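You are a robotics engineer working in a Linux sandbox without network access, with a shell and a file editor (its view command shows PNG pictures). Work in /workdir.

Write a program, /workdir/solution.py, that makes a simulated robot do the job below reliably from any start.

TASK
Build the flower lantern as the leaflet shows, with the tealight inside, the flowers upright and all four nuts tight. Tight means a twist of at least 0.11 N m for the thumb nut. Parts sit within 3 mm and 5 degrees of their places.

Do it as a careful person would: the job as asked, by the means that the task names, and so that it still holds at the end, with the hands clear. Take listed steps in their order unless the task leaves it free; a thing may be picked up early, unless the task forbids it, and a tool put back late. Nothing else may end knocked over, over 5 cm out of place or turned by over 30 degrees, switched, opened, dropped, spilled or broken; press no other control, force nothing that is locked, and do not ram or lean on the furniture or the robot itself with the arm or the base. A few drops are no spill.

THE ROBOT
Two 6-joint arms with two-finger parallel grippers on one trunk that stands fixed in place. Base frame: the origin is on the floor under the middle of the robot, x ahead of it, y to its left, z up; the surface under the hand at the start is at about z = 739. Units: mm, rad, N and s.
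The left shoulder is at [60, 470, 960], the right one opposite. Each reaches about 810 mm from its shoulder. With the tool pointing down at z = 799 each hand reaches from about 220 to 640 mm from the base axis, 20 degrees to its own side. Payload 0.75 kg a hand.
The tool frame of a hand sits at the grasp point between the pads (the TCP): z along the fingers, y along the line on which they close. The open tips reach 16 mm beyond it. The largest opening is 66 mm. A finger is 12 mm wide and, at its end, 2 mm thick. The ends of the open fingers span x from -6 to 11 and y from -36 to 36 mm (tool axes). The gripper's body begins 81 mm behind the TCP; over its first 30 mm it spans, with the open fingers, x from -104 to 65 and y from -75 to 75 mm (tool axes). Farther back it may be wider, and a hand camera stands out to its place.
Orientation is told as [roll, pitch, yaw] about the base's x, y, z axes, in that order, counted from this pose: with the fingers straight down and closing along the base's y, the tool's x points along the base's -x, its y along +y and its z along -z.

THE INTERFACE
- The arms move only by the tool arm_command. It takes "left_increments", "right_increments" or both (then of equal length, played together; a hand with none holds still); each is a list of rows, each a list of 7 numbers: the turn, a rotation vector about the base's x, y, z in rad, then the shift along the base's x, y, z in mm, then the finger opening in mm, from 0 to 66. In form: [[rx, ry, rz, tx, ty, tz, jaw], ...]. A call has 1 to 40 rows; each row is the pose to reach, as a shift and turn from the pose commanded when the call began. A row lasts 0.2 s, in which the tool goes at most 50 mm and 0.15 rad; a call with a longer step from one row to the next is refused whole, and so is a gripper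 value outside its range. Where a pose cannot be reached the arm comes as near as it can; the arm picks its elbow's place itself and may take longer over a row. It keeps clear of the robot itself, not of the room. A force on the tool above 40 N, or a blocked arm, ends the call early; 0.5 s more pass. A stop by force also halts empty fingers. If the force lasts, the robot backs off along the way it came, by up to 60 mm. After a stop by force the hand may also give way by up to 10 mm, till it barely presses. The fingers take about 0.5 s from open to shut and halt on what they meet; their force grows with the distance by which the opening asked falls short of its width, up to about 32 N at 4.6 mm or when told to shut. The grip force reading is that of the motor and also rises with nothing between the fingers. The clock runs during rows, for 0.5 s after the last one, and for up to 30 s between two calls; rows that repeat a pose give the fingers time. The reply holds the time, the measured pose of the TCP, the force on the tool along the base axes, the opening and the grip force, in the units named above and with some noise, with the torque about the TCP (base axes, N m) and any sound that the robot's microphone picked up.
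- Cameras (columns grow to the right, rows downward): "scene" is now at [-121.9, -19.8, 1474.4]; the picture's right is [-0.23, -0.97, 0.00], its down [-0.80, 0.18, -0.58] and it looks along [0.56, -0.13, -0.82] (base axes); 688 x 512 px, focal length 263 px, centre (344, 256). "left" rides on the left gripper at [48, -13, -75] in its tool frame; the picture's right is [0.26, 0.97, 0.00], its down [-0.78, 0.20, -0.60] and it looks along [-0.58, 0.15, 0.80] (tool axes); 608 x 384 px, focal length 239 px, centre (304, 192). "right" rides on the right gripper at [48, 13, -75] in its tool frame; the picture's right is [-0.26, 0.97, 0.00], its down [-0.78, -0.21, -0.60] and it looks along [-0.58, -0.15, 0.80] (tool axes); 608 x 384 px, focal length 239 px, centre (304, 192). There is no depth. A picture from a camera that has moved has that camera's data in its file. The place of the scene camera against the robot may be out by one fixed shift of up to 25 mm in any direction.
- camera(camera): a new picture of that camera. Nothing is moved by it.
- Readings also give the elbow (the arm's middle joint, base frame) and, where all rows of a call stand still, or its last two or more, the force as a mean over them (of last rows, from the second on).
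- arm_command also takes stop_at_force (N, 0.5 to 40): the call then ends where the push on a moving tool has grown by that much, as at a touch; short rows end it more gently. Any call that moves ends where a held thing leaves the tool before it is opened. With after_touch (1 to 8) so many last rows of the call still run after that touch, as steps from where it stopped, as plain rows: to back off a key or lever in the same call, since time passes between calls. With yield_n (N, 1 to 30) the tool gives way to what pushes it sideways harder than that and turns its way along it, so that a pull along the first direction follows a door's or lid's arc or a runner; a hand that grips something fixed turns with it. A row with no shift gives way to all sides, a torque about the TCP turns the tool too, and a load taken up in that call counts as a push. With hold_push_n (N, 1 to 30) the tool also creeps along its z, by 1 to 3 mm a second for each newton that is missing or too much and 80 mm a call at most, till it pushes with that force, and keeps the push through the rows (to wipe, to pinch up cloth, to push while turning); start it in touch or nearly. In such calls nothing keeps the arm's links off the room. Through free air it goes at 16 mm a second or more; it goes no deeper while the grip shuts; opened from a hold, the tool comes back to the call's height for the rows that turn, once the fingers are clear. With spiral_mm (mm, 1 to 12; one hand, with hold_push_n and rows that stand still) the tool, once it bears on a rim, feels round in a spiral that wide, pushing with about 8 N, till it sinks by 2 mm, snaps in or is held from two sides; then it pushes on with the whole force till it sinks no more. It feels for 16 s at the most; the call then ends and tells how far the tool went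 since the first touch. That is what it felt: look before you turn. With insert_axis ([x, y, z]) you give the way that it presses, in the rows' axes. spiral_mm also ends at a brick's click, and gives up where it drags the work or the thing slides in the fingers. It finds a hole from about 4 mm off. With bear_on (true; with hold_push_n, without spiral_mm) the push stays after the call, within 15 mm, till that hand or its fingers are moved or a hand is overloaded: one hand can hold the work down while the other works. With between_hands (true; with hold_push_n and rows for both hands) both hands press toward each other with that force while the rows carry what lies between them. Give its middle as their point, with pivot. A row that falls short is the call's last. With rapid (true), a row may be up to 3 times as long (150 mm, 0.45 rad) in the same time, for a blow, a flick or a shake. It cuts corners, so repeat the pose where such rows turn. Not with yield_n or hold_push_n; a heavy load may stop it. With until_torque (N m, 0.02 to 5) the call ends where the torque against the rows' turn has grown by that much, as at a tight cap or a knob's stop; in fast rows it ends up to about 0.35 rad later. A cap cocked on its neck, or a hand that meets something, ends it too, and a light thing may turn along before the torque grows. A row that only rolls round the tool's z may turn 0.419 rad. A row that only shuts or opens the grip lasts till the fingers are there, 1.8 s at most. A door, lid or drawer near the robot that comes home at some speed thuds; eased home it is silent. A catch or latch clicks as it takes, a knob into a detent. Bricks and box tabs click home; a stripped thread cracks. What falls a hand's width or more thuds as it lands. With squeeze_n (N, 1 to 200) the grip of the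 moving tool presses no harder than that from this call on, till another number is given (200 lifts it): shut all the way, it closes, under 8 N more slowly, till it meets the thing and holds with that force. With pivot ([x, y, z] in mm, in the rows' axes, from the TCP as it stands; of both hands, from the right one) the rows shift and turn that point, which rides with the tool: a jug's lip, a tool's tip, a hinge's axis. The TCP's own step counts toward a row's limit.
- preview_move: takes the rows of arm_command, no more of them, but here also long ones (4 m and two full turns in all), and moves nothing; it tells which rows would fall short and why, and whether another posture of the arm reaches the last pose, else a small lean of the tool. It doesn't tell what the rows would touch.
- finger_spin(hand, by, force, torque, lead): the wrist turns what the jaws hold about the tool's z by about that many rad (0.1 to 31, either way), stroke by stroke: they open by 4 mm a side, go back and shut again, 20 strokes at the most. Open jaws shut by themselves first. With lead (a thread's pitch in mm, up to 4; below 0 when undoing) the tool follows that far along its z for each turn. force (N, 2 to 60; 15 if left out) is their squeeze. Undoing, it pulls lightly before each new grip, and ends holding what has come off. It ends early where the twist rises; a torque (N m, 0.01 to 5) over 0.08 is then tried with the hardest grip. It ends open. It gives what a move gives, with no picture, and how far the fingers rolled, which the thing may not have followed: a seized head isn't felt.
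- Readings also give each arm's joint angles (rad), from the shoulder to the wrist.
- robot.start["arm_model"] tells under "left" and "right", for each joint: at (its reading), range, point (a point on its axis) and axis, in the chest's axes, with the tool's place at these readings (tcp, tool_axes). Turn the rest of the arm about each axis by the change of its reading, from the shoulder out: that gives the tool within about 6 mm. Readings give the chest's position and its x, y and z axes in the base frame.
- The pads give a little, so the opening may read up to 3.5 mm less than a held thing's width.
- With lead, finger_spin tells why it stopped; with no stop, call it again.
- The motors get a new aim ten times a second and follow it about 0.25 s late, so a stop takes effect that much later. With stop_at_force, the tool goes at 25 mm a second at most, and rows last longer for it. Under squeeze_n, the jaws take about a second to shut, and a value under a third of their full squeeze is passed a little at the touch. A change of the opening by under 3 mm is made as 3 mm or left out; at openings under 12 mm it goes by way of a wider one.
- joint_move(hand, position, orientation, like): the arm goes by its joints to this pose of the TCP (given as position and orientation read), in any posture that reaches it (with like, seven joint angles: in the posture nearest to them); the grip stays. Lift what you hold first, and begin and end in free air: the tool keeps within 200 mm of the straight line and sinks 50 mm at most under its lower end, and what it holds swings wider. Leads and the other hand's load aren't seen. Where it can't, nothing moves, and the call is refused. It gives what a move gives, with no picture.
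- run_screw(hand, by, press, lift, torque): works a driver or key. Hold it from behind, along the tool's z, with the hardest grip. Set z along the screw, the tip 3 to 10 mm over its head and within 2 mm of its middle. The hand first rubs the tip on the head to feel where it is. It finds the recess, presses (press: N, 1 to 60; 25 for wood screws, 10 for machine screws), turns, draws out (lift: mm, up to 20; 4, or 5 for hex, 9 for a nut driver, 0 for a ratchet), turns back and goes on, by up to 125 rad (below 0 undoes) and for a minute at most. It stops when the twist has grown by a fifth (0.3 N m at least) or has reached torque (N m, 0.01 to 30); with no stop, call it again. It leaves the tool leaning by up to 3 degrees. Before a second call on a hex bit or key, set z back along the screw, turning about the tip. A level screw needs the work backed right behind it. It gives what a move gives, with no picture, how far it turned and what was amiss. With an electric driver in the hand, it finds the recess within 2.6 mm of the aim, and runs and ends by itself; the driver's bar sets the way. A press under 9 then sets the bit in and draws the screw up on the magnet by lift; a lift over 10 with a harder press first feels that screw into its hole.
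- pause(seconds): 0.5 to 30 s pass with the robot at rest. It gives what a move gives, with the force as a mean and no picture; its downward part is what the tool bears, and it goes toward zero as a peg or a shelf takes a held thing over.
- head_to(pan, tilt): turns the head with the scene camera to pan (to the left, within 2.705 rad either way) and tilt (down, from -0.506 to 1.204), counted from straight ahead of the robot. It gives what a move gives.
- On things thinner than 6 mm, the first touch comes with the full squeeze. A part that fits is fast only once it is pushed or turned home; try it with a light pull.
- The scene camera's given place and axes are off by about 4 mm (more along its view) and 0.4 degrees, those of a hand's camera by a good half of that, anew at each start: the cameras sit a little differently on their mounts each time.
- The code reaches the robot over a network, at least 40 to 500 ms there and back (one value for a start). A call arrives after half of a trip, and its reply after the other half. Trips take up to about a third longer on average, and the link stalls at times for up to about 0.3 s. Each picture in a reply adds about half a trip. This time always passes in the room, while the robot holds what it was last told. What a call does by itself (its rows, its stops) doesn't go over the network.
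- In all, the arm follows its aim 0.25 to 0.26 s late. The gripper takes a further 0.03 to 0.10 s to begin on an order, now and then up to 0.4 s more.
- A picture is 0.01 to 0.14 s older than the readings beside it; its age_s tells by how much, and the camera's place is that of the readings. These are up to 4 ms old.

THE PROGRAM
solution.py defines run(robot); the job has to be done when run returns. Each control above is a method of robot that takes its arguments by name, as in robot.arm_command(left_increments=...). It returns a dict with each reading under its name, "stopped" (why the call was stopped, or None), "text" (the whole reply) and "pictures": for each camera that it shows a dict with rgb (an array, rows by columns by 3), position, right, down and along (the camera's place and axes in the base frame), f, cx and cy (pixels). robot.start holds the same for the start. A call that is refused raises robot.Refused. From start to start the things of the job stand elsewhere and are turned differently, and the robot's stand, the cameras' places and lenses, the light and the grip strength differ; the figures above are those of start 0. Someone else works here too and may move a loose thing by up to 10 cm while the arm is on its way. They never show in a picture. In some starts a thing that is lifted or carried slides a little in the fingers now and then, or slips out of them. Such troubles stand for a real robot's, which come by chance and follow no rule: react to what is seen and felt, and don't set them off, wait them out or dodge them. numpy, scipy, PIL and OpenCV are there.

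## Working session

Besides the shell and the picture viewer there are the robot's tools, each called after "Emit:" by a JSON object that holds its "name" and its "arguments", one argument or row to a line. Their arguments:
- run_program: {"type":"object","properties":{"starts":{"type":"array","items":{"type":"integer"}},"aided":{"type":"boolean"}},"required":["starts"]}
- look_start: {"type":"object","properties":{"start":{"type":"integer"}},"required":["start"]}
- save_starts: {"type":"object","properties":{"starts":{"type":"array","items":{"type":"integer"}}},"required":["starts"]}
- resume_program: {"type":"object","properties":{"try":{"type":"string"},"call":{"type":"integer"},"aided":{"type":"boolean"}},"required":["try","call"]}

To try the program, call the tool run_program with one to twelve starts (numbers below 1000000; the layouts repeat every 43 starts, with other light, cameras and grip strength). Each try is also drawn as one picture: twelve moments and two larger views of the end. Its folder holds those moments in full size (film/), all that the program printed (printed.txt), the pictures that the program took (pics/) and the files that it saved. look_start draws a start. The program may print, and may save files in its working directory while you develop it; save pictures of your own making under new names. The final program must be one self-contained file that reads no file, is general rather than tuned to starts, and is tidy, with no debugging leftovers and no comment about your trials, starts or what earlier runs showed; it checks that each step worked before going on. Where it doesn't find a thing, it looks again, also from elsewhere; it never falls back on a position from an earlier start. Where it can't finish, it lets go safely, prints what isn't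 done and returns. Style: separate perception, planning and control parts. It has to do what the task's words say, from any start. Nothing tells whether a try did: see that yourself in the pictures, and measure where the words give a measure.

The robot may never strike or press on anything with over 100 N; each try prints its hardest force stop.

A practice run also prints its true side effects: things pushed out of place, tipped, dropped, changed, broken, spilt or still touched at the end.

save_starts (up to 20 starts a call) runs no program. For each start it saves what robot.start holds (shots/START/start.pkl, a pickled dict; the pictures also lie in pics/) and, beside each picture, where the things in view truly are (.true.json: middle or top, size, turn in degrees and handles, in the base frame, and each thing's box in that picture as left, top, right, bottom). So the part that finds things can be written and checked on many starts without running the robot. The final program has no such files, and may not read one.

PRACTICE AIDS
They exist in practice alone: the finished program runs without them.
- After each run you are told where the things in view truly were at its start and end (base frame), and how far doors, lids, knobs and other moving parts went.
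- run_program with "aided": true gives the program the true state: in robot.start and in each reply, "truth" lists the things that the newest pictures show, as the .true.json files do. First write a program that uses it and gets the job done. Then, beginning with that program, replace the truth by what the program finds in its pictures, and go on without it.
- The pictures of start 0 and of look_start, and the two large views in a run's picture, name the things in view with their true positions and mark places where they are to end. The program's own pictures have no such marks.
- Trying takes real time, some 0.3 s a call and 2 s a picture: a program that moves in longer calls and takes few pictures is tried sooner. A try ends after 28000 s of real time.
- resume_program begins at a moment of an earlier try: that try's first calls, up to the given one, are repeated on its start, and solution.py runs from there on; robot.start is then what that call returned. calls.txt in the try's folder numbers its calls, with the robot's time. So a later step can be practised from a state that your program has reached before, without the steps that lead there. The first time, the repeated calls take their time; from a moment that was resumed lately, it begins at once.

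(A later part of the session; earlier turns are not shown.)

```bash
cd /workdir; cat dev/p8_skills.py
```

```text
# ======================================================================================
# Control: the hands' skills
# ======================================================================================

PARKED = {side: pose((260, 440 * sign, 1000), POINTING_DOWN) for side, sign in SIDES.items()}
# From where the left hand surveys the bench (x, y, z, roll, pitch, yaw); the right one mirrors it.
SURVEY = ((240, 370, 1000, 0.1, 0.3, 0.2), (330, 330, 1000, 0, 0.2, -0.2), (430, 340, 980, 0.1, -0.1, 0.6),
          (530, 300, 965, 0, -0.35, -0.3), (510, 210, 975, 0.15, -0.3, 0.5), (520, 150, 965, -0.35, -0.4, -0.9),
          (430, 130, 990, -0.35, -0.1, -1.6), (400, 200, 950, 0.05, 0.15, -2.3), (290, 130, 1020, -0.25, 0.1, -1.2),
          (250, 130, 980, -0.1, 0.15, -0.3), (350, 150, 950, 0.2, -0.2, 0.5), (450, 140, 950, -0.15, -0.25, 0.0),
          (400, 300, 1010, 0, 0.1, 2.0))
# The aim is off by these shifts in turn, where a part doesn't go in at once.
SEARCH = np.vstack([np.zeros((2, 3)), 1.2 * ring_directions(4), 2.2 * ring_directions(6) @ rot_z(0.5), 3.2 * ring_directions(6)])
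STROKE = 2.7          # the wrist rolls from minus to plus this angle
FREE_RUN = 36.0       # a nut that is set on its rod turns at least this far before it meets the roof
NUT_OPENING = 27.0
TIGHT = 0.19          # the twist, in N m, to which the nuts are tightened; the wrist's friction is part of it


class Hand:
    """An arm that takes, carries and puts the bench's parts."""

    def __init__(self, arm, planner):
        self.arm, self.side, self.planner, self.bench = arm, arm.side, planner, planner.bench
        self.part = self.grip = self.held = None  # what it holds, how, and at which pose in the tool's frame
        self.goal = None                          # the pose, in the base's frame, at which that is to sit
        self.view = None

    # ---- moving and looking

    def load(self):
        return np.zeros((0, 3)) if self.part is None else apply(self.held, self.part.shape.skin[::7])

    def aloft(self, T):
        return self.planner.aloft(self.side, T, self.load())

    def travel(self, T):
        self.arm.follow(self.planner.way(self.side, self.arm.tool, T, self.load()))
        self.carry()

    def park(self):
        if np.linalg.norm(difference(self.arm.tool, PARKED[self.side])[:3]) > 40:
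            self.travel(self.aloft(PARKED[self.side]))

    def carry(self):
        if self.part is not None:
            self.part.pose = self.arm.tool @ self.held

    def look(self):
        self.carry()
        self.view = self.arm.look()
        return self.view

    def survey(self, variant):
        """Views of this hand's half of the bench; each variant looks from somewhat elsewhere."""
        sign, views = SIDES[self.side], []
        if self.part is None:
            self.arm.jaw = FULL_OPENING
        for x, y, z, roll, pitch, yaw in SURVEY:
            place = np.array([x, y * sign, z]) + min(variant, 1) * rot_z(2.4 * variant) @ (35, 0, 0)
            self.travel(self.aloft(pose(place, tool_axes(roll * sign, pitch, yaw * sign + 0.3 * np.sin(variant)))))
            views.append(self.look())
            if self.part is not None:
                self.view.free = self.view.uncovered(self.load())
        self.park()
        return views

    def locate(self, part, shift=3.0):
        """Corrects, by the last view, the pose of a part that stands on the bench."""
        if part is self.bench.base:
            return self.locate_lantern(shift)
        flat = tilt_of(part.pose) < 0.1 and part.shape is not PANE and self.bench.beyond_edge(part.pose[:3, 3]) < -2
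        lean = 0.003 if flat else 0.03 if part.shape.turns else 0.08
        spread = spread_of([shift, shift, 0.5 if flat else 1.2], [lean, lean, shift / max(part.shape.radius, 40)])
        fit = fit_shape(part.shape, levelled(part.pose) if flat else part.pose, spread, [self.view], self.bench.others(part))
        log("   locate", part.shape.name, txt(fit.pose), mm(difference(fit.pose, part.pose)), "%.2f %d" % (fit.support, fit.seen))
        debug(self.view, part.shape, fit.pose, self.bench.others(part), False, (), fit.support)
        if fit.seen > 60:
            if fit.support < 0.5:
                raise Trouble(f"the {part.shape.name} is not where it was")
            part.pose = fit.pose

    def locate_lantern(self, shift, pivot=None, swing=0.0):
        """Corrects the lantern's pose by the last view; it may have swung about a pivot."""
        bench = self.bench
        guesses = swung(bench.base.pose, bench.base.pose[:3, 3] if pivot is None else pivot, swing)
        fit = fit_lantern(guesses, spread_of([shift, shift, max(0.5, shift / 4)], [0.003, 0.003, shift / 80]), [self.view], bench)
        debug(self.view, BASE, fit.pose, bench.others(*bench.lantern()), False, bench.riders(), fit.support)
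        if fit.seen > 60:
            if fit.support < 0.47:
                raise Trouble("the lantern is not where it was")
            bench.move_base(fit.pose)

    def squared(self, held):
        """A pose in the tool's frame without what the pads don't allow."""
        axes, shape = held[:3, :3], self.part.shape
        point = apply(held, self.grip.point) * [1, 0, 1]
        axes = turn_between(axes[:, 2], unit(axes[:, 2] * [1, 0, 1])) @ axes
        if shape in (POST, PANE):
            axes = axes @ rot_z(-wrap(np.arctan2(axes[1, 0], axes[1, 1]), np.pi))
        return pose(point, axes) @ pose(-self.grip.point)

    def feel_held(self, pivoted=False):
        """Looks how the held part lies between the pads."""
        fit = fit_held(self.part.shape, self.squared(self.held), self.look(), pivoted)
        log("   held", mm(difference(fit.pose, self.held)), "%.2f %d" % (fit.support, fit.seen))
        debug(self.view, self.part.shape, fit.pose, (), True, (), fit.support)
        if fit.support < 0.35:
            raise Trouble(f"the {self.part.shape.name} isn't seen between the fingers")
        self.held = fit.pose
        self.carry()

    # ---- taking and putting

    def holds(self, width):
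        return -3.8 < self.arm.opening - width < 1.5 and self.arm.opening > 1.2

    def grasp(self, part, grip, tool):
        """Looks at the part from near and shuts the fingers on it; returns where the tool was to be for that."""
        arm, in_part = self.arm, inverse(part.pose) @ tool
        arm.jaw = grip.opening
        self.travel(backed(tool, STAND_OFF))
        self.look()
        self.locate(part)
        tool = part.pose @ in_part
        arm.line(backed(tool, 22))
        arm.line(backed(tool, 5), 60)
        arm.settle(tool, across=1.0, along=1.0, angle=0.02)
        log("   at grip", mm(arm.miss(tool, (0, 0, 0))))
        arm.set_jaw(0)
        log("   width", arm.opening)
        if not self.holds(grip.width):
            raise Trouble(f"the grip missed the {part.shape.name}")
        return tool

    def take(self, part, grip):
        arm = self.arm
        tool = self.grasp(part, grip, self.planner.taking(self.side, part, grip, self.planner.obstacles(part))[1])
        self.part, self.grip = part, grip
        self.held = self.squared(inverse(arm.tool) @ tool @ grip.held)
        into = np.kron(np.eye(2), arm.tool[:3, :3].T)
        spread = into @ spread_of([1.5, 1.5, 0.5], [0.005, 0.005, 0.02]) @ into.T
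        fit = fit_shape(part.shape, self.held, spread, [self.look()], self.bench.others(part), held=True)
        log("   gripped", mm(difference(fit.pose, self.held)), "%.2f %d" % (fit.support, fit.seen))
        self.held = fit.pose
        arm.line(raised(arm.tool, LIFT), 60)
        self.feel_held()

    def press(self, T, depth):
        """Goes down to depth below T, or bears on what is in the way; returns how far above T the tool then is."""
        self.arm.line(raised(T, -depth), 20, bearing=True)
        self.carry()
        return self.arm.tool[2, 3] - T[2, 3]

    def let_go(self):
        self.arm.relax()
        self.carry()
        self.arm.set_jaw(self.arm.opening + 1 + RELEASE)
        self.part = None
        self.arm.line(raised(self.arm.tool, STAND_OFF), 60)

    def put(self, places):
        """Stands the held part on the best of the places."""
        part = self.part
        tool = self.planner.putting(self.side, part.shape, places, self.held, self.grip.width, self.planner.obstacles(part))[1]
        if tool is None:
            raise Trouble(f"the {part.shape.name} can't be put down as it is held")
        place, tipped = tool @ self.held, tilt_of(tool @ self.held) > 0.1
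        self.travel(raised(tool, LIFT + 5))
        self.feel_held()
        self.arm.line(raised(place @ inverse(self.held), 8), 60)
        left = self.press(place @ inverse(self.held), 4)
        log("   put", "%.1f" % left, self.arm.force)
        if left > 3:
            raise Trouble(f"something is in the way of the {part.shape.name}")
        self.let_go()
        part.pose = standing(*part.middle[:2], places[0][2, 3], yaw_of(part.pose))
        self.look()
        self.locate(part, 5.0 if tipped else 2.0)

    def drag(self, grip, route):
        """Slides the lantern over the board, by each of the route's shifts in turn, watching how it swings."""
        arm, bench = self.arm, self.bench
        tool = self.grasp(bench.base, grip, bench.base.pose @ grip.tool)
        handle = apply(bench.base.pose, grip.point)
        in_tool, start, origin = apply(inverse(tool), handle), arm.tool, bench.base.pose[:3, 3]
        bench.move_base(shifted(bench.base.pose, (apply(start, in_tool) - handle) * [1, 1, 0]))
        for shift in route[1:]:
            step = (origin + shift - bench.base.pose[:3, 3]) * [1, 1, 0]
            goal = shifted(arm.tool, apply(trailing(bench.base.pose, grip, step), grip.point) - apply(bench.base.pose, grip.point))
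            goal = pose([*goal[:2, 3], start[2, 3] - 1], start[:3, :3])
            if self.planner.stretch(self.side, wrists(goal)) > WRIST_REACH + 5:
                break
            arm.line(goal, 60, bearing=True)
            T, handle = trailing(bench.base.pose, grip, step), apply(arm.tool, in_tool)
            bench.move_base(shifted(T, (handle - apply(T, grip.point)) * [1, 1, 0]))
            log("   drag", mm(arm.miss(goal, (0, 0, 0))), arm.force, arm.opening)
            if grip.width == ROD_WIDTH:
                self.look()
                self.locate_lantern(3.0, handle, 0.4)
        self.press(pose([*arm.tool[:2, 3], start[2, 3]], arm.tool[:3, :3]), 3)
        self.let_go()
        self.look()
        self.locate_lantern(5.0, handle, 0.4)

    def withdraw(self):
        """Gets clear after some trouble, with the part only if that is still held."""
        arm = self.arm
        arm.relax()
        if self.part is not None and not self.holds(self.grip.width):
            self.part = None
        if self.part is None and arm.jaw == 0:
            arm.set_jaw(arm.opening + 1 + RELEASE)
        arm.line(self.aloft(arm.tool), 60)
        self.park()

    # ---- building

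    def aim(self, height):
        """The tool's pose with the held part at a height over its seat."""
        base = self.bench.base.pose
        return pose(apply(base, self.goal[:3, 3] + UP * height), rot_z(yaw_of(base)) @ self.goal[:3, :3]) @ inverse(self.held)

    def viewpoint(self, near):
        """A pose level with near from which the camera shows the lantern well."""
        group, best = self.bench.lantern(), (-np.inf, near)
        for shift in np.vstack([np.zeros(3), *(radius * ring_directions(8) for radius in (45, 90, 135))]):
            T = shifted(near, shift)
            if 800 - 3 * np.linalg.norm(shift) > best[0] and self.planner.stretch(self.side, wrists(T)) < WRIST_REACH:
                others = [*self.bench.others(*group, self.part), Part(self.part.shape, T @ self.held)]
                length = np.minimum(group_edges(group, np.eye(4), self.view.moved_to(T), others, False)[4], 3).sum()
                best = max(best, (min(length, 800) - 3 * np.linalg.norm(shift), T), key=lambda pair: pair[0])
        return best[1]

    def bring(self, seat):
        """Brings the held part near a seat and finds how the two lie."""
        bench, shape = self.bench, self.part.shape
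        if shape is NUT:
            self.held = pose(self.held[:3, 3], self.grip.held[:3, :3])
        tool = self.planner.building(self.side, shape, seat, self.held, self.grip.width, self.planner.obstacles(self.part))[1]
        if tool is None:
            raise Trouble(f"the {shape.name} can't be built in as it is held")
        axes = (inverse(bench.base.pose) @ tool @ self.held)[:3, :3]
        self.goal = pose(SEATS[shape][seat][:3, 3], axes)
        if shape is NUT:
            self.goal[:3, :3] = rot_z(self.arm.postures([tool])[0][5] + STROKE) @ axes
        self.travel(self.viewpoint(self.aloft(self.aim(ENTRY[shape] + 12))))
        self.feel_held()
        self.locate_lantern(4.0)
        self.travel(self.aim(ENTRY[shape] + 16))

    def hover(self, entry, offset, pivoted):
        """Sets the held part just over the height at which something guides it to its seat; returns the
        tool's pose at the touch."""
        arm, guided = self.arm, entry < ENTRY[self.part.shape]
        arm.line(self.aim(entry + 6), 25, guided)
        self.feel_held(pivoted)
        self.locate_lantern(1.5)
        if self.part.shape is NUT:
            self.held = pose(self.held[:3, 3], self.grip.held[:3, :3])
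        over = shifted(self.aim(entry + 3), offset)
        arm.line(over, 20, guided)
        arm.settle(over, self.held[:3, 3], across=0.7, tries=3, bearing=guided)
        log("   above", mm(arm.miss(over, self.held[:3, 3])), arm.force, arm.bias * 1e3)
        return raised(over, -3)

    def feed(self, entry, offsets):
        """Sets the held part into what guides it from a height over its seat on, searching if it lands on the rim."""
        for k, offset in enumerate(offsets):
            left = self.press(self.hover(entry, offset, k > 0), 7)
            log("   in %.1f" % left, self.arm.force)
            if left < -3.7 and (self.arm.force[2] < 9 or entry < 10):
                return
            self.arm.line(self.aim(entry + 11), 30, bearing=True)
        raise Trouble(f"the {self.part.shape.name} doesn't go in")

    def lower(self):
        """Leads the held part down to its seat."""
        arm, shape = self.arm, self.part.shape
        if ENTRY[shape] > 30:
            arm.line(self.aim(ENTRY[shape] - 30), 30, bearing=True)
            arm.line(self.aim(18), 45, bearing=True)
            log("   down", mm(arm.miss(self.aim(18), self.held[:3, 3])), arm.force)
        if shape is POST:
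            self.feed(BASE_TOP - POCKET_FLOOR, 0.6 * SEARCH[:12])
        for depth in (4, 6, 8):
            left = self.press(self.aim(0), depth)
            log("   seat %.1f" % left, arm.force)
            if left < 2.0:
                break
            if depth < 8:
                arm.line(raised(arm.tool, 6), 30, bearing=True)

    def build(self, seat):
        """Builds in the held part."""
        part, bench = self.part, self.bench
        self.bring(seat)
        if part.shape is NUT:
            return self.screw_on(seat)
        self.feed(ENTRY[part.shape], SEARCH)
        self.lower()
        self.let_go()
        part.seat, part.pose = seat, bench.seat_pose(part.shape, seat)
        try:
            self.look()
            self.locate_lantern(2.0)
            seen = look_at_seat(part.shape, seat, [self.view], bench, bench.others(part))
            if seen is None or seen.seat is None:
                raise Trouble(f"the {part.shape.name} doesn't sit in its place")
        except Trouble:
            part.seat = None
            raise

    # ---- the nuts

    def screw_on(self, seat):
        """Starts the held nut on its rod, and screws it down."""
        arm, nut = self.arm, self.part
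        for offset in SEARCH:
            left = self.press(self.hover(ENTRY[NUT], offset, False), 7)
            log("   on rod %.1f" % left, arm.force)
            turned = STROKE - arm.joints[5]
            arm.roll(turned)
            arm.relax()
            self.feel_held()
            height = nut.pose[2, 3] - self.bench.seat_pose(NUT, seat)[2, 3]
            log("   height %.1f" % height)
            if height < ENTRY[NUT] - 2.2:
                self.part, nut.seat, nut.pose = None, seat, raised(self.bench.seat_pose(NUT, seat), height)
                return self.screw_down(nut, turned)
            arm.line(self.aim(ENTRY[NUT] + 11), 30, bearing=True)
            arm.roll(-STROKE - arm.joints[5])
        raise Trouble("the nut doesn't go on its rod")

    def over_nut(self, nut, axes):
        """The tool's pose to turn a nut, with the fingertips clear of the roof."""
        plate = self.bench.seat_pose(NUT, nut.seat)[2, 3]
        return pose([*nut.pose[:2, 3], max(plate + 3.5, nut.pose[2, 3] + 2) + FINGERTIP], axes)

    def return_to(self, nut):
        """Brings the open fingers round a nut that is on its rod."""
        grip = BUILDING_GRIPS[NUT][0]
        tool = self.planner.building(self.side, NUT, nut.seat, grip.held, grip.width, self.planner.obstacles(nut))[1]
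        axes = rot_z(self.arm.postures([tool])[0][5] - STROKE) @ tool[:3, :3]
        self.arm.jaw = NUT_OPENING + 4
        self.travel(raised(self.over_nut(nut, axes), 25))
        self.look()
        self.locate_lantern(3.0)
        self.arm.line(raised(self.over_nut(nut, axes), 14), 30)
        self.arm.settle(raised(self.over_nut(nut, axes), 10), across=1.0)
        self.arm.line(raised(self.over_nut(nut, axes), 2), 30)

    def regrip(self, nut):
        """Opens, rolls back and shuts on the nut again; returns its gap over the roof."""
        arm, bench = self.arm, self.bench
        arm.set_jaw(NUT_OPENING)
        views = [self.look()]
        arm.roll(-STROKE - arm.joints[5])
        fit = fit_shape(NUT, nut.pose, spread_of([1.5, 1.5, 1], [0.002, 0.002, 1e-4]), [*views, self.look()], bench.others(nut))
        gap = fit.pose[2, 3] - bench.seat_pose(NUT, nut.seat)[2, 3]
        log("   nut gap %.2f" % gap, mm(difference(fit.pose, nut.pose))[:3], "%.2f" % fit.support, apply(inverse(arm.tool), fit.pose[:3, 3]))
        debug(self.view, NUT, fit.pose, (), False, (), fit.support)
        if fit.support < 0.4:
            raise Trouble("the nut isn't seen on its rod")
        bench.move_base(shifted(bench.base.pose, (fit.pose - nut.pose)[:3, 3] * [1, 1, 0]))
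        nut.pose = levelled(fit.pose)
        tool = self.over_nut(nut, rot_z(yaw_of(arm.tool @ pose(axes=POINTING_DOWN))) @ POINTING_DOWN)
        miss = arm.miss(tool, (0, 0, 12))
        if np.hypot(*miss[:2]) > 1.5 or abs(miss[2]) > 1.5 or np.hypot(*miss[3:5]) > 0.025:
            arm.settle(tool, (0, 0, 12), across=1.0, along=1.2, angle=0.016)
            log("   settled", mm(miss), mm(arm.miss(tool, (0, 0, 12))))
        arm.set_jaw(0)
        if not self.holds(2 * NUT_RADIUS):
            raise Trouble("the grip missed the nut")
        return gap

    def stroke(self, free):
        """Turns the gripped nut, briskly by as much as it is known to run free and then step by step,
        till it resists or the wrist's stroke ends; tells whether it resists."""
        arm = self.arm
        if free > 0.3 and arm.roll(min(free, STROKE - arm.joints[5]), until_torque=0.12):
            return True
        while arm.joints[5] < STROKE - 0.1:
            arm.roll(0.15)
            log("   step q6 %.2f" % arm.joints[5], "%.2f" % arm.twist, arm.force)
            if arm.twist > 0.095:
                return True
        return False

    def tighten(self):
        """Twists the gripped nut, pressing on it so that the lantern doesn't turn along; tells whether it is tight."""
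        arm, twists = self.arm, [0.0]
        for k in range(14):
            arm.roll(0.025, sink=0.7 * (k < 8))
            twists.append(arm.twist)
            log("   more q6 %.2f" % arm.joints[5], "%.2f" % arm.twist, arm.force)
            if min(twists[-2:]) > TIGHT or (k > 2 and max(twists[-3:]) < 0.07) or arm.joints[5] > STROKE + 0.25:
                break
        return min(twists[-2:]) > TIGHT or np.median(twists[-5:]) > 0.8 * TIGHT

    def screw_down(self, nut, turned=None):
        """Screws down a nut round which the fingers are, and which has been turned by that much, if that is known."""
        arm = self.arm
        for _ in range(14):
            gap = self.regrip(nut)
            begin = arm.joints[5]
            free = 2 * STROKE * (gap > 1.8) if turned is None else FREE_RUN - turned
            nut.tight = self.stroke(free) and self.tighten()
            turned = turned and turned + arm.joints[5] - begin
            log("   turned", turned, arm.twist, arm.force, nut.tight)
            if nut.tight:
                break
            arm.relax()
            nut.pose = raised(nut.pose, -0.6)
        self.let_go()
        self.look()
        self.locate_lantern(4.0, nut.pose[:3, 3], 0.75)
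        if not nut.tight:
            raise Trouble("the nut doesn't get tight")
```

```bash
cd /workdir; cat dev/p9_task.py; cat dev/hooks.py; cat dev/p5z_find.py
```

```text
# ======================================================================================
# The job
# ======================================================================================

MOST_STEPS, MOST_TROUBLES, MOST_TROUBLES_IN_A_ROW, MOST_DRAGS_IN_A_ROW = 90, 12, 4, 5


class Builder:
    """Does, step by step, what the state of the bench calls for."""

    def __init__(self, robot):
        arms = {side: Arm(robot, side) for side in SIDES}
        self.bench = Bench()
        self.planner = Planner(self.bench, {side: arm.kinematics for side, arm in arms.items()})
        self.hands = {side: Hand(arm, self.planner) for side, arm in arms.items()}
        self.surveys = self.drags = 0  # the drags since a part was last built in
        self.early_views = []  # kept until the arms are calibrated
        self.calibrated = self.started = False

    def hand(self, side):
        """The hand of that side, with the other one out of its way."""
        for hand in self.hands.values():
            if hand.side != side:
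                hand.park()
        return self.hands[side]

    def calibrate(self, views):
        """Finds the cameras' colour casts, the arms' errors and the board, by which the frame is levelled."""
        for side, hand in self.hands.items():
            own = [view for view in views if view.side == side]
            hand.arm.balance = white_balance(own)
            for view in own:
                view.balance = hand.arm.balance
        calibrate(views, [view.free for view in views])
        board = find_board(views)
        self.bench.board = levelled(board)
        for hand in self.hands.values():
            hand.arm.kinematics.stand = self.bench.board @ inverse(board)
        for view in views:
            view.locate()
        self.calibrated = True

    def look_round(self):
        """Surveys the bench with both hands, and again from elsewhere while a part is missing."""
        for hand in self.hands.values():
            hand.withdraw()
        views = []
        for _ in range(2):
            views += [view for side in SIDES for view in self.hand(side).survey(self.surveys)]
            self.surveys += 1
            if not self.calibrated:
                self.early_views += views
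                self.calibrate(self.early_views)
                self.early_views = []
            take_stock(views, self.bench, [hand.part for hand in self.hands.values() if hand.part], not self.started)
            if not any(self.bench.missing(shape) for shape in SEATS):
                break

    def shift(self, sites, parts, users=None):
        """Shifts one of the parts, or else a neighbour that keeps the hands from it; tells whether it could."""
        plans = [sites.shifting(part, users) for part in parts]
        if all(plan[0] == np.inf for plan in plans):
            plans += [sites.shifting(other, keep_clear=[part]) for part in parts for other in self.planner.hindering(part)]
        cost, part, side, grip, place = min(plans, key=lambda plan: plan[0])
        if cost == np.inf:
            return False
        log("SHIFT", part.shape.name, txt(part.pose), "->", txt(place), side, "%.0f" % np.degrees(grip.tilt), "%.1f" % cost)
        self.hand(side).take(part, grip)
        self.hands[side].put([place])
        return True

    def set_down(self, hand):
        """Stands what a hand holds on a free place, a pane in a rack."""
        part, bench = hand.part, self.bench
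        if part.shape is PANE:
            places = [rack.pose for rack in bench.racks if all(np.linalg.norm(pane.middle - rack.middle) > 50 for pane in bench.loose(PANE))]
        else:
            hold = 0, hand.side, hand.held, hand.grip.width
            places = [self.planner.setting_down(part, [hold], [(hand.side, hand.grip)])[2]]
        if not places or places[0] is None:
            raise Trouble(f"no place was found for the {part.shape.name}")
        self.hand(hand.side).put(places)

    def go_on_with(self, hand):
        """Builds in, or else sets down, what a hand holds after some trouble."""
        shape, obstacles = hand.part.shape, self.planner.obstacles(hand.part)
        if shape is self.bench.due() and hand.grip in BUILDING_GRIPS[shape] and (shape is PANE or not hand.part.retried):
            hand.part.retried = True
            for seat in self.bench.open_seats(shape):
                if self.planner.building(hand.side, shape, seat, hand.held, hand.grip.width, obstacles)[0] < np.inf:
                    return self.hand(hand.side).build(seat)
        self.set_down(hand)

    def retighten(self, nut):
        grip, obstacles = BUILDING_GRIPS[NUT][0], self.planner.obstacles(nut)
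        cost, side = min((self.planner.building(side, NUT, nut.seat, grip.held, grip.width, obstacles)[0], side) for side in SIDES)
        if cost == np.inf:
            raise Trouble("a nut on its rod is out of reach")
        self.hand(side).return_to(nut)
        self.hands[side].screw_down(nut)

    def move_lantern(self, sites):
        """Clears the lantern's route of one part or, if it is clear, drags the lantern."""
        blockers = sites.blockers()
        if blockers:
            sizes = sorted({part.shape.radius for part in blockers}, reverse=True)
            if not any(self.shift(sites, [part for part in blockers if part.shape.radius == size]) for size in sizes):
                raise Trouble(f"the {blockers[0].shape.name} can't be cleared out of the lantern's way")
            return
        if self.drags >= MOST_DRAGS_IN_A_ROW:
            raise Trouble(f"no place for the lantern lets the hands build in the {self.bench.due().name}")
        self.drags += 1
        side, grip, route = self.planner.dragging(sites.shifts[sites.next_route])
        log("DRAG", txt(self.bench.base.pose), route[-1], len(route), "of", len(sites.next_route), side, grip.point, "%.0f" % np.degrees(grip.tilt))
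        self.hand(side).drag(grip, route)

    def step(self):
        bench, planner, shape = self.bench, self.planner, self.bench.due()
        for hand in self.hands.values():
            if hand.part is not None:
                return self.go_on_with(hand)
        for nut in bench.built(NUT):
            if not nut.tight:
                return self.retighten(nut)
        if shape is None:
            return
        if not bench.loose(shape):
            raise Trouble(f"no {shape.name} was found")
        self.started = True
        sites = Sites(planner)
        if sites.hopeless():
            raise Trouble(f"the {shape.name}'s seat is out of the hands' reach")
        if len(sites.next_route) > 1:
            return self.move_lantern(sites)
        options = planner.building_options(shape)
        for seat, ways in options.items():
            plan = planner.direct(bench.loose(shape), ways)
            if plan is not None:
                part, side, grip = plan
                log("BUILD", shape.name, txt(part.pose), "seat", seat, side, "%.0f" % np.degrees(grip.tilt))
                self.hand(side).take(part, grip)
                self.drags = 0
                return self.hands[side].build(seat)
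        users = [way[1:] for way in next(iter(options.values()))[:6]]
        if users and shape is not PANE and self.shift(sites, bench.loose(shape), users):
            return
        sites = Sites(planner, stay=False)
        if len(sites.next_route) == 1:
            raise Trouble(f"no way was found to build in the {shape.name}")
        self.move_lantern(sites)

    def undone(self):
        left = [f"{len(self.bench.open_seats(shape))} x {shape.name} not built in" for shape in SEATS if self.bench.open_seats(shape)]
        return left + ["a nut not tight" for nut in self.bench.built(NUT) if not nut.tight]

    def work(self, setbacks):
        """Builds until all is done or there has been too much trouble, that is, one of the setbacks."""
        troubles, in_a_row, unsure = 0, 0, True
        for hand in self.hands.values():
            hand.arm.take_charge()
        for _ in range(MOST_STEPS):
            if not self.undone() or troubles >= MOST_TROUBLES or in_a_row >= MOST_TROUBLES_IN_A_ROW:
                break
            try:
                if unsure:
                    self.look_round()
                self.step()
                in_a_row, unsure = 0, False
            except setbacks as trouble:
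                print(f"Trouble: {trouble}.")
                log_trouble()
                troubles, in_a_row, unsure = troubles + 1, in_a_row + 1, True

    def finish(self, setbacks):
        """Sets down whatever is still held and takes the hands away."""
        for hand in self.hands.values():
            try:
                hand.withdraw()
                if hand.part is not None:
                    self.set_down(hand)
                    hand.park()
            except setbacks as trouble:
                print(f"Trouble: {trouble}.")


def run(robot):
    builder, setbacks = Builder(robot), (Trouble, robot.Refused)
    builder.work(setbacks)
    builder.finish(setbacks)
    print("Not done: " + ", ".join(builder.undone()) + "." if builder.undone() else "The lantern is built.")


# ---- development hooks
import os, pickle, time, traceback, io
np.set_printoptions(precision=2, suppress=True, linewidth=200)
NAMES = {'lantern base': BASE, 'battery tealight': TEALIGHT, 'lantern roof': ROOF, 'grooved post': POST, 'flower pane': PANE, 'thumb nut': NUT}
SPY = None
class Spy:
    def __init__(s, r):
        s.r = r; s.start = r.start; s.Refused = r.Refused; s.truth = []; s.n = CALL0; s.t = 0; s.pics = 0; s.note(r.start); s.calls = []
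    def note(s, rep):
        T = rep.get('truth')
        if T: s.truth = T if isinstance(T, list) else sum(T.values(), [])
        s.t = rep.get('t', s.t)
    def __getattr__(s, n):
        f = getattr(s.r, n)
        def g(**k):
            s.n += 1
            rep = f(**k); s.note(rep)
            if n != 'camera':
                s.calls.append((s.n, n, k, {a: b for a, b in rep.items() if a not in ('pictures', 'truth')}))
                if rep.get('stopped'): log('      STOP', rep['stopped'])
            return rep
        return g
def log(*a):
    with open('log.txt', 'a') as f: print('%4d %4.0f' % (SPY.n, SPY.t), *a, file=f)
def txt(T): return "(%.1f %.1f %.1f yaw %.1f tilt %.1f)" % (*T[:3, 3], np.degrees(yaw_of(T)), np.degrees(tilt_of(T)))
def mm(d): return (d * [1, 1, 1, 1e3, 1e3, 1e3]).round(1)
def truth_note(): return ''
def log_trouble(): log('TROUBLE', traceback.format_exc().strip().split('\n')[-1], [l.split(', in ')[-1] for l in traceback.format_exc().split('\n') if ', in ' in l])
def debug(view, shape, T, others, held, riders=(), support=0):
    size = 300
    px = group_edges([Part(shape, np.eye(4)), *riders], T, view, others, held)[0]
    W = view.tool @ T if held else T
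    if len(px): c = (px.min(0) + px.max(0)) / 2; r = (px.max(0) - px.min(0)).max() / 2 + 14
    else: c = view.project(W[:3, 3])[0]; r = 80
    s = size / 2 / r; M = np.array([[s, 0, size / 2 - c[0] * s], [0, s, size / 2 - c[1] * s]])
    im = cv2.warpAffine(view.rgb[..., ::-1].copy(), M, (size, size), flags=cv2.INTER_CUBIC); im = ((im / 255.) ** 0.7 * 255).astype(np.uint8)
    for p in px: cv2.circle(im, tuple(int(round(a * 16)) for a in (p - c) * s + size / 2), 11, (0, 255, 0), -1, cv2.LINE_AA, 4)
    cv2.putText(im, '%d %s%s %.2f' % (SPY.n, shape.name, ' held' * held, support), (4, 16), 0, 0.55, (0, 255, 255), 2)
    os.makedirs('dbg', exist_ok=True); cv2.imwrite('dbg/%04d_%s.jpg' % (SPY.n, shape.name), im)
    mine = [t for t in SPY.truth if NAMES.get(t['name']) is shape and 'centre' in t]
    if mine:
        m = apply(W, shape.middle); t = min(mine, key=lambda t: np.linalg.norm(m - t['centre']))
        log('        true', t['centre'], t['yaw'], t['tilt'], 'mine-true', (m - t['centre']).round(1))
SHAPES = {s.name: s for s in (BASE, POST, ROOF, NUT, TEALIGHT, PANE, RACK, BOARD)}
def plain(B):
    parts = B.bench.parts
    P = lambda p: dict(vars(p), shape=p.shape.name)
    return dict(board=B.bench.board, parts=[P(p) for p in parts], racks=[P(p) for p in B.bench.racks],
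                top={k: v for k, v in vars(B).items() if isinstance(v, (int, bool, float))},
                arms={k: dict(mount=h.arm.kinematics.mount, errors=h.arm.kinematics.errors, stand=h.arm.kinematics.stand, bias=h.arm.bias, jaw=h.arm.jaw, balance=h.arm.balance, order=h.arm.order,
                              part=None if h.part is None else parts.index(h.part), held=h.held, grip=None if h.part is None else GRIPS[h.part.shape].index(h.grip)) for k, h in B.hands.items()})
def restore(B, S):
    def P(d):
        p = Part(SHAPES[d['shape']], d['pose']); vars(p).update(d, shape=p.shape); return p
    B.bench.board = S['board']; B.bench.parts = [P(d) for d in S['parts']]; B.bench.base = B.bench.parts[0]; B.bench.racks = [P(d) for d in S['racks']]
    vars(B).update(S['top'])
    for k, h in B.hands.items():
        a = S['arms'][k]; K = h.arm.kinematics; K.mount, K.errors, K.stand = a['mount'], a['errors'], a['stand']
        h.arm.bias, h.arm.jaw, h.arm.balance, h.arm.order = a['bias'], a['jaw'], a['balance'], a['order']
        if a['part'] is not None: h.part = B.bench.parts[a['part']]; h.held = a['held']; h.grip = GRIPS[h.part.shape][a['grip']]
_step, _run, _init, _look_round, _take_charge = Builder.step, run, Builder.__init__, Builder.look_round, Arm.take_charge
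STATE = {}
def step(self):
    os.makedirs('state', exist_ok=True); pickle.dump(plain(self), open('state/%04d.pkl' % SPY.n, 'wb'))
    pickle.dump(SPY.calls, open('calls.pkl', 'wb'))
    if STOP(self): raise SystemExit
    _step(self)
def init(self, robot):
    _init(self, robot)
    if RESUME: restore(self, pickle.load(open(RESUME, 'rb')))
def look_round(self):
    if RESUME and not STATE: STATE[0] = 1; return
    _look_round(self)
Builder.step, Builder.__init__, Builder.look_round = step, init, look_round
def run(robot):
    global SPY
    SPY = Spy(robot); t = time.time(); c = time.process_time()
    if RESUME:
        Arm.take_charge = lambda s: _take_charge(s) if STATE else None
        r = dict(robot.start)
        if 'left_position' not in r: r = dict(SPY.pause(seconds=0.5))
        pic = dict(position=[0, 0, 0], right=[1, 0, 0], down=[0, 1, 0], along=[0, 0, 1])
        r['pictures'] = dict(left=pic, right=pic); SPY.start = r
    try: _run(SPY)
    except SystemExit: print('stopped')
    except Exception: print(traceback.format_exc()[-1500:])
    pickle.dump(SPY.calls, open('calls.pkl', 'wb'))
    print('calls %d sim %.0f real %.0f cpu %.0f' % (SPY.n, SPY.t, time.time() - t, time.process_time() - c))


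# ======================================================================================
# Perception: finding the board and the parts
# ======================================================================================

def white_balance(views):
    """The gains that make the pale, nearly grey things in one camera's views neutral."""
    pixels = np.vstack([view.rgb[::4, ::4][view.free[::4, ::4] > 0] for view in views]).astype(np.float32)
    pixels = pixels[(pixels.min(1) > 90) & (pixels.max(1) < 250)]
    gains = np.ones(3, np.float32)
    for allowed in (0.25, 0.12, 0.08):
        tints = np.diff(np.log(pixels * gains), axis=1)
        pale = np.median(pixels[np.linalg.norm(tints, axis=1) < allowed], 0)
        gains = 188 / pale
    return gains


class Votes:
    """How far the views agree that each point of a grid has each colour."""

    def __init__(self, views, low, high, step):
        self.step = step
        self.points = np.mgrid[tuple(slice(a, b, step) for a, b in zip(low, high))].transpose(3, 1, 2, 0).astype(np.float32)
        self.shares = np.zeros((len(COLOURS), *self.points.shape[:3]), np.float32)
        weights = np.full(self.points.shape[:3], 0.3, np.float32)
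        for view in views:
            colours = view.colours
            for level, points in enumerate(self.points):
                pixels, depth = view.project(points)
                weight = sample(view.free, pixels, cv2.INTER_NEAREST) * (depth > 60) * np.clip(300 / depth.clip(1), 0, 1.5) ** 2
                weights[level] += weight
                for shares, colour in zip(self.shares, colours[:-1]):
                    shares[level] += weight * sample(colour, pixels) / 255
        self.shares /= weights

    def match(self, shape, axes, foot):
        """For each place of the grid's plan, how well the shape fits there with these axes and
        with its origin at the height foot."""
        middle = axes @ shape.middle
        half = int(shape.bound / self.step) + 3
        plan = np.mgrid[-half:half + 1, -half:half + 1, 0:1][..., 0].transpose(1, 2, 0) * self.step
        inner, outer = np.zeros((2, *self.points.shape[1:3]))
        counts = np.full(2, 1e-6)
        for shares, height in zip(self.shares[COLOURS.index(shape.colour)], self.points[:, 0, 0, 2]):
            if abs(height - foot - middle[2]) < shape.bound + 10:
                local = (plan + middle * [1, 1, 0] + UP * (height - foot)) @ axes
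                outside = np.min([outside_by(planes, local) for planes in shape.solids], 0)
                for k, (total, mask) in enumerate(((inner, outside < 0.4), (outer, (outside > 5) & (outside < 11) & (height > foot)))):
                    if mask.any():
                        total += cv2.filter2D(shares, -1, mask.astype(np.float32), borderType=cv2.BORDER_CONSTANT)
                        counts[k] += mask.sum()
        return inner / counts[0] - 0.8 * outer / counts[1]

    def forget(self, part):
        """Takes out the votes that a known part accounts for."""
        near = np.linalg.norm(self.points - part.middle, axis=-1) < part.shape.bound + 14
        local = apply(inverse(part.pose), self.points[near]) * [1, 1, part.shape is not BASE]
        margin = 12 if part.shape is NUT else 8 if part.shape is BASE else 5
        near[near] = np.min([outside_by(planes, local) for planes in part.shape.solids], 0) < margin
        self.shares[:, near] = 0

    def candidates(self, shape, attitudes, count):
        """The best (score, pose) of the shape over the (axes, foot) given, no two at one place."""
        scores = np.array([self.match(shape, axes, foot) for axes, foot in attitudes])
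        best, found = scores.max(0), []
        for _ in range(count):
            i, j = np.unravel_index(best.argmax(), best.shape)
            axes, foot = attitudes[scores[:, i, j].argmax()]
            place = self.points[0, i, j]
            found.append((best[i, j], pose([*(place - axes @ shape.middle)[:2], foot], axes)))
            best[np.linalg.norm(self.points[0] - place, axis=-1) < max(15, 0.7 * shape.radius)] = -1
        return found


def find_board(views):
    """The pose of the middle of the board's top."""
    votes = Votes(views, (100, -600, TABLE + 5), (800, 600, TABLE + 6), 5.0)
    guess = votes.candidates(BOARD, [(rot_z(yaw), TABLE) for yaw in np.arange(-0.3, 0.31, 0.03)], 1)[0][1]
    fit = fit_shape(BOARD, guess, spread_of([6, 6, 3], [0.01, 0.01, 0.02]), views)
    if fit.support < 0.3:
        raise Trouble("the board was not found")
    return fit.pose @ pose(UP * BOARD_SIZE[2])


FLAME = Shape("flame", "flame", 2.0, 0).drum(3.5, 12).finish()
FLAME_FOOT = TEALIGHT_HEIGHT + 3


def resting(shape, axes, ground):
    """The height of the origin of a shape that lies on the ground with these axes."""
    return ground - (shape.skin @ axes[2]).min()


def flat_guesses(shape, votes, bench, count, fallen):
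    """Likely poses of a part with flat sides, in lists of one: standing or, a post, fallen."""
    step = 10 / shape.bound
    turns = [rot_z(yaw) for yaw in np.arange(0, 2 * np.pi / shape.turns, 0.4 if shape is POST else step)]
    attitudes = [(axes, bench.level) for axes in turns]
    if fallen and shape is not PANE:
        turns += [rot_z(yaw) @ rot_x(np.pi / 2) for yaw in np.arange(0, np.pi, step) if shape is POST]
        attitudes = [(axes, resting(shape, axes, ground)) for axes in turns for ground in (bench.level, bench.level - BOARD_SIZE[2])]
    return [(score, [T]) for score, T in votes.candidates(shape, attitudes, count)]


def round_guesses(shape, votes, bench, count):
    """Lists of likely poses of a nut or the tealight: upright, tipped over the board's edge, or on its side."""
    mark, anchor = (NUT, NUT.middle) if shape is NUT else (FLAME, FLAME.middle + UP * FLAME_FOOT)
    feet = bench.level + anchor[2] - mark.middle[2] - np.arange(0, 13 if shape is NUT else 25, 3)
    guesses = []
    for score, T in votes.candidates(mark, [(np.eye(3), foot) for foot in feet], count):
        point = apply(T, mark.middle)
        turns = [np.eye(3)]
        if bench.beyond_edge(point) > -shape.radius:
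            turns += [rot(lean * np.cross(UP, bench.outward(point))) for lean in (0.3, 0.55, 0.8)]
        turns += [rot(np.pi / 2 * out) for out in ring_directions(12)[:6 if shape is NUT else 12]]
        guesses.append((score, [pose(point - axes @ anchor, axes) for axes in turns]))
    return guesses


def nearest_views(views, point, count):
    """The views that show a point from nearest."""
    showing = [view for view in views if view.shows(point)]
    return sorted(showing, key=lambda view: np.linalg.norm(view.eye - point))[:count]


def fit_loose(shape, poses, views, bench):
    """The best fit of a loose part, from some poses at one place."""
    near, best = nearest_views(views, apply(poses[0], shape.middle), 6), Fit(poses[0], None)
    for T in poses:
        lean = 0.03 if shape is PANE else 0.004 if shape.turns and tilt_of(T) < 0.1 else 0.1
        spread = spread_of([2.5, 2.5, 0.7 if shape.turns else 2], [lean, lean, 0.2 if shape is POST else 0.08])
        fit = fit_shape(shape, T, carried(spread, T[:3, 3] - apply(T, shape.middle)), near, bench.others())
        if fit.seen > 150 and fit.support > best.support + 0.02:
            best = fit
        if best.support > 0.6 and tilt_of(best.pose) < 0.15 and bench.beyond_edge(best.pose[:3, 3]) < -3:
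            break
    return best


def accept(shape, fit, bench, least):
    """Adds a fitted part to the bench if it is well supported, rests on the ground and is a new one."""
    part = Part(shape, fit.pose)
    log("  ", shape.name, "0.00", txt(fit.pose @ pose(shape.middle)), "%.2f %d" % (fit.support, fit.seen))
    if (fit.support > least and bench.missing(shape) and abs(bench.height_over_ground(part.skin).min()) < 6
            and all(np.linalg.norm(part.middle - other.middle) > 16 for other in bench.parts)):
        bench.parts.append(part)


def find_parts(shape, views, votes, bench, fallen):
    """Adds to the bench the missing parts of a shape that the views show."""
    count, doubtful = bench.missing(shape) + 4, []
    for score, poses in flat_guesses(shape, votes, bench, count, fallen) if shape.turns else round_guesses(shape, votes, bench, count):
        if bench.missing(shape) and score > 0.1:
            doubtful.append(fit_loose(shape, poses, views, bench))
            accept(shape, doubtful[-1], bench, 0.72)
    for fit in sorted(doubtful, key=lambda fit: -fit.support) if bench.missing(shape) else ():
        accept(shape, fit, bench, 0.45 if shape is NUT else 0.58)


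def swung(T, pivot, most):
    """T, and T turned ever farther about an upright axis through the pivot."""
    angles = sorted(0.12 * np.arange(-int(most / 0.12), int(most / 0.12) + 1), key=abs)
    return [standing(*pivot, angle) @ pose(-np.array(pivot)) @ T for angle in angles]


def fit_lantern(guesses, spread, views, bench, *ignored):
    """The best fit of the base with what is built on it; the first good one ends the search."""
    best, others, riders = Fit(None, None), bench.others(*bench.lantern(), *ignored), bench.riders()
    for T in guesses:
        near = views if len(views) < 3 else nearest_views(views, apply(T, BASE.middle), 5)
        fit = fit_shape(BASE, levelled(T), spread, near, others, riders=riders)
        log("   lantern", txt(fit.pose), mm(difference(fit.pose, bench.base.pose)), "%.2f %d" % (fit.support, fit.seen))
        if best.pose is None or fit.support > best.support + 0.02:
            best = fit
        if best.support > (0.58 if bench.built(ROOF) else 0.68):
            break
    return best


def find_lantern(views, votes, bench):
    """Finds the base, with what is built on it, where it was or else anywhere."""
    last = bench.base.pose
    mark, height = (ROOF, POST_TOP) if bench.built(ROOF) else (BASE, 0)
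    attitudes = [(rot_z(yaw), bench.level + height) for yaw in np.arange(0, np.pi / 2, 0.1)]
    guesses = [raised(T, -height) @ turn for _, T in votes.candidates(mark, attitudes, 2)
               for turn in sorted(symmetries(BASE), key=lambda turn: abs(wrap(yaw_of(T @ turn) - yaw_of(last))))]
    symmetric = all(len(bench.built(shape)) in (0, len(SEATS[shape])) for shape in SEATS)
    best = fit_lantern([last, *guesses[::4 if symmetric else 1]], spread_of([4, 4, 0.7], [0.003, 0.003, 0.08]), views, bench)
    if best.support < 0.42:
        raise Trouble("the lantern's base was not found")
    bench.move_base(best.pose)


def look_at_seat(shape, seat, views, bench, others, least=0.45):
    """The part that the views show at or just over a seat, or None. Its seat is set if it sits there."""
    best, lean = Fit(None, None), 0.04 if shape is TEALIGHT else 0.01
    for height in (0, 5):
        guess = raised(bench.seat_pose(shape, seat), height)
        fit = fit_shape(shape, guess, spread_of([0.7, 0.7, 2], [lean, lean, 0.1 if shape is POST else 0.01]), views, others)
        if fit.support > best.support + 0.05:
            best = fit
    if best.support < least:
        return None
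    part, off = Part(shape, best.pose), difference(best.pose, bench.seat_pose(shape, seat))
    log("   at seat", shape.name, seat, mm(off), "%.2f %d" % (best.support, best.seen))
    if shape is NUT and off[2] < ENTRY[NUT] - 1.5 or off[2] < 2.5 and tilt_of(best.pose) < 0.08:
        part.seat, part.pose = seat, raised(bench.seat_pose(shape, seat), off[2] * (shape is NUT))
    return part


def take_stock(views, bench, in_hands, first):
    """Finds anew where the lantern and all the loose parts are: where they were, in the lantern, or elsewhere."""
    middle = bench.board[:3, 3]
    votes = Votes(views, middle - [200, 420, 9], middle + [240, 420, 150 if bench.built(ROOF) else 90], 4.0)
    known = [part for part in bench.loose() if part not in (bench.base, *in_hands)]
    bench.parts = [part for part in bench.lantern() if part.shape is not NUT or part.tight] + in_hands
    find_lantern(views, votes, bench)
    for part in known:
        accept(part.shape, fit_loose(part.shape, [part.pose], views, bench), bench, 0.66)
    shape = bench.due()
    for seat in bench.open_seats(shape) if shape and not first else ():
        if bench.missing(shape):
            near = nearest_views(views, bench.seat_pose(shape, seat)[:3, 3], 6)
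            bench.parts += filter(None, [look_at_seat(shape, seat, near, bench, bench.others(), 0.6)])
    for shape in (ROOF, POST, PANE, NUT, TEALIGHT):
        if bench.missing(shape):
            for part in bench.parts:
                votes.forget(part)
            find_parts(shape, views, votes, bench, fallen=not first)
    for pane in bench.loose(PANE) if first else ():
        if all(np.linalg.norm(pane.middle - rack.middle) > 50 for rack in bench.racks):
            bench.racks.append(Part(RACK, standing(*pane.pose[:2, 3], bench.level, yaw_of(pane.pose))))
```

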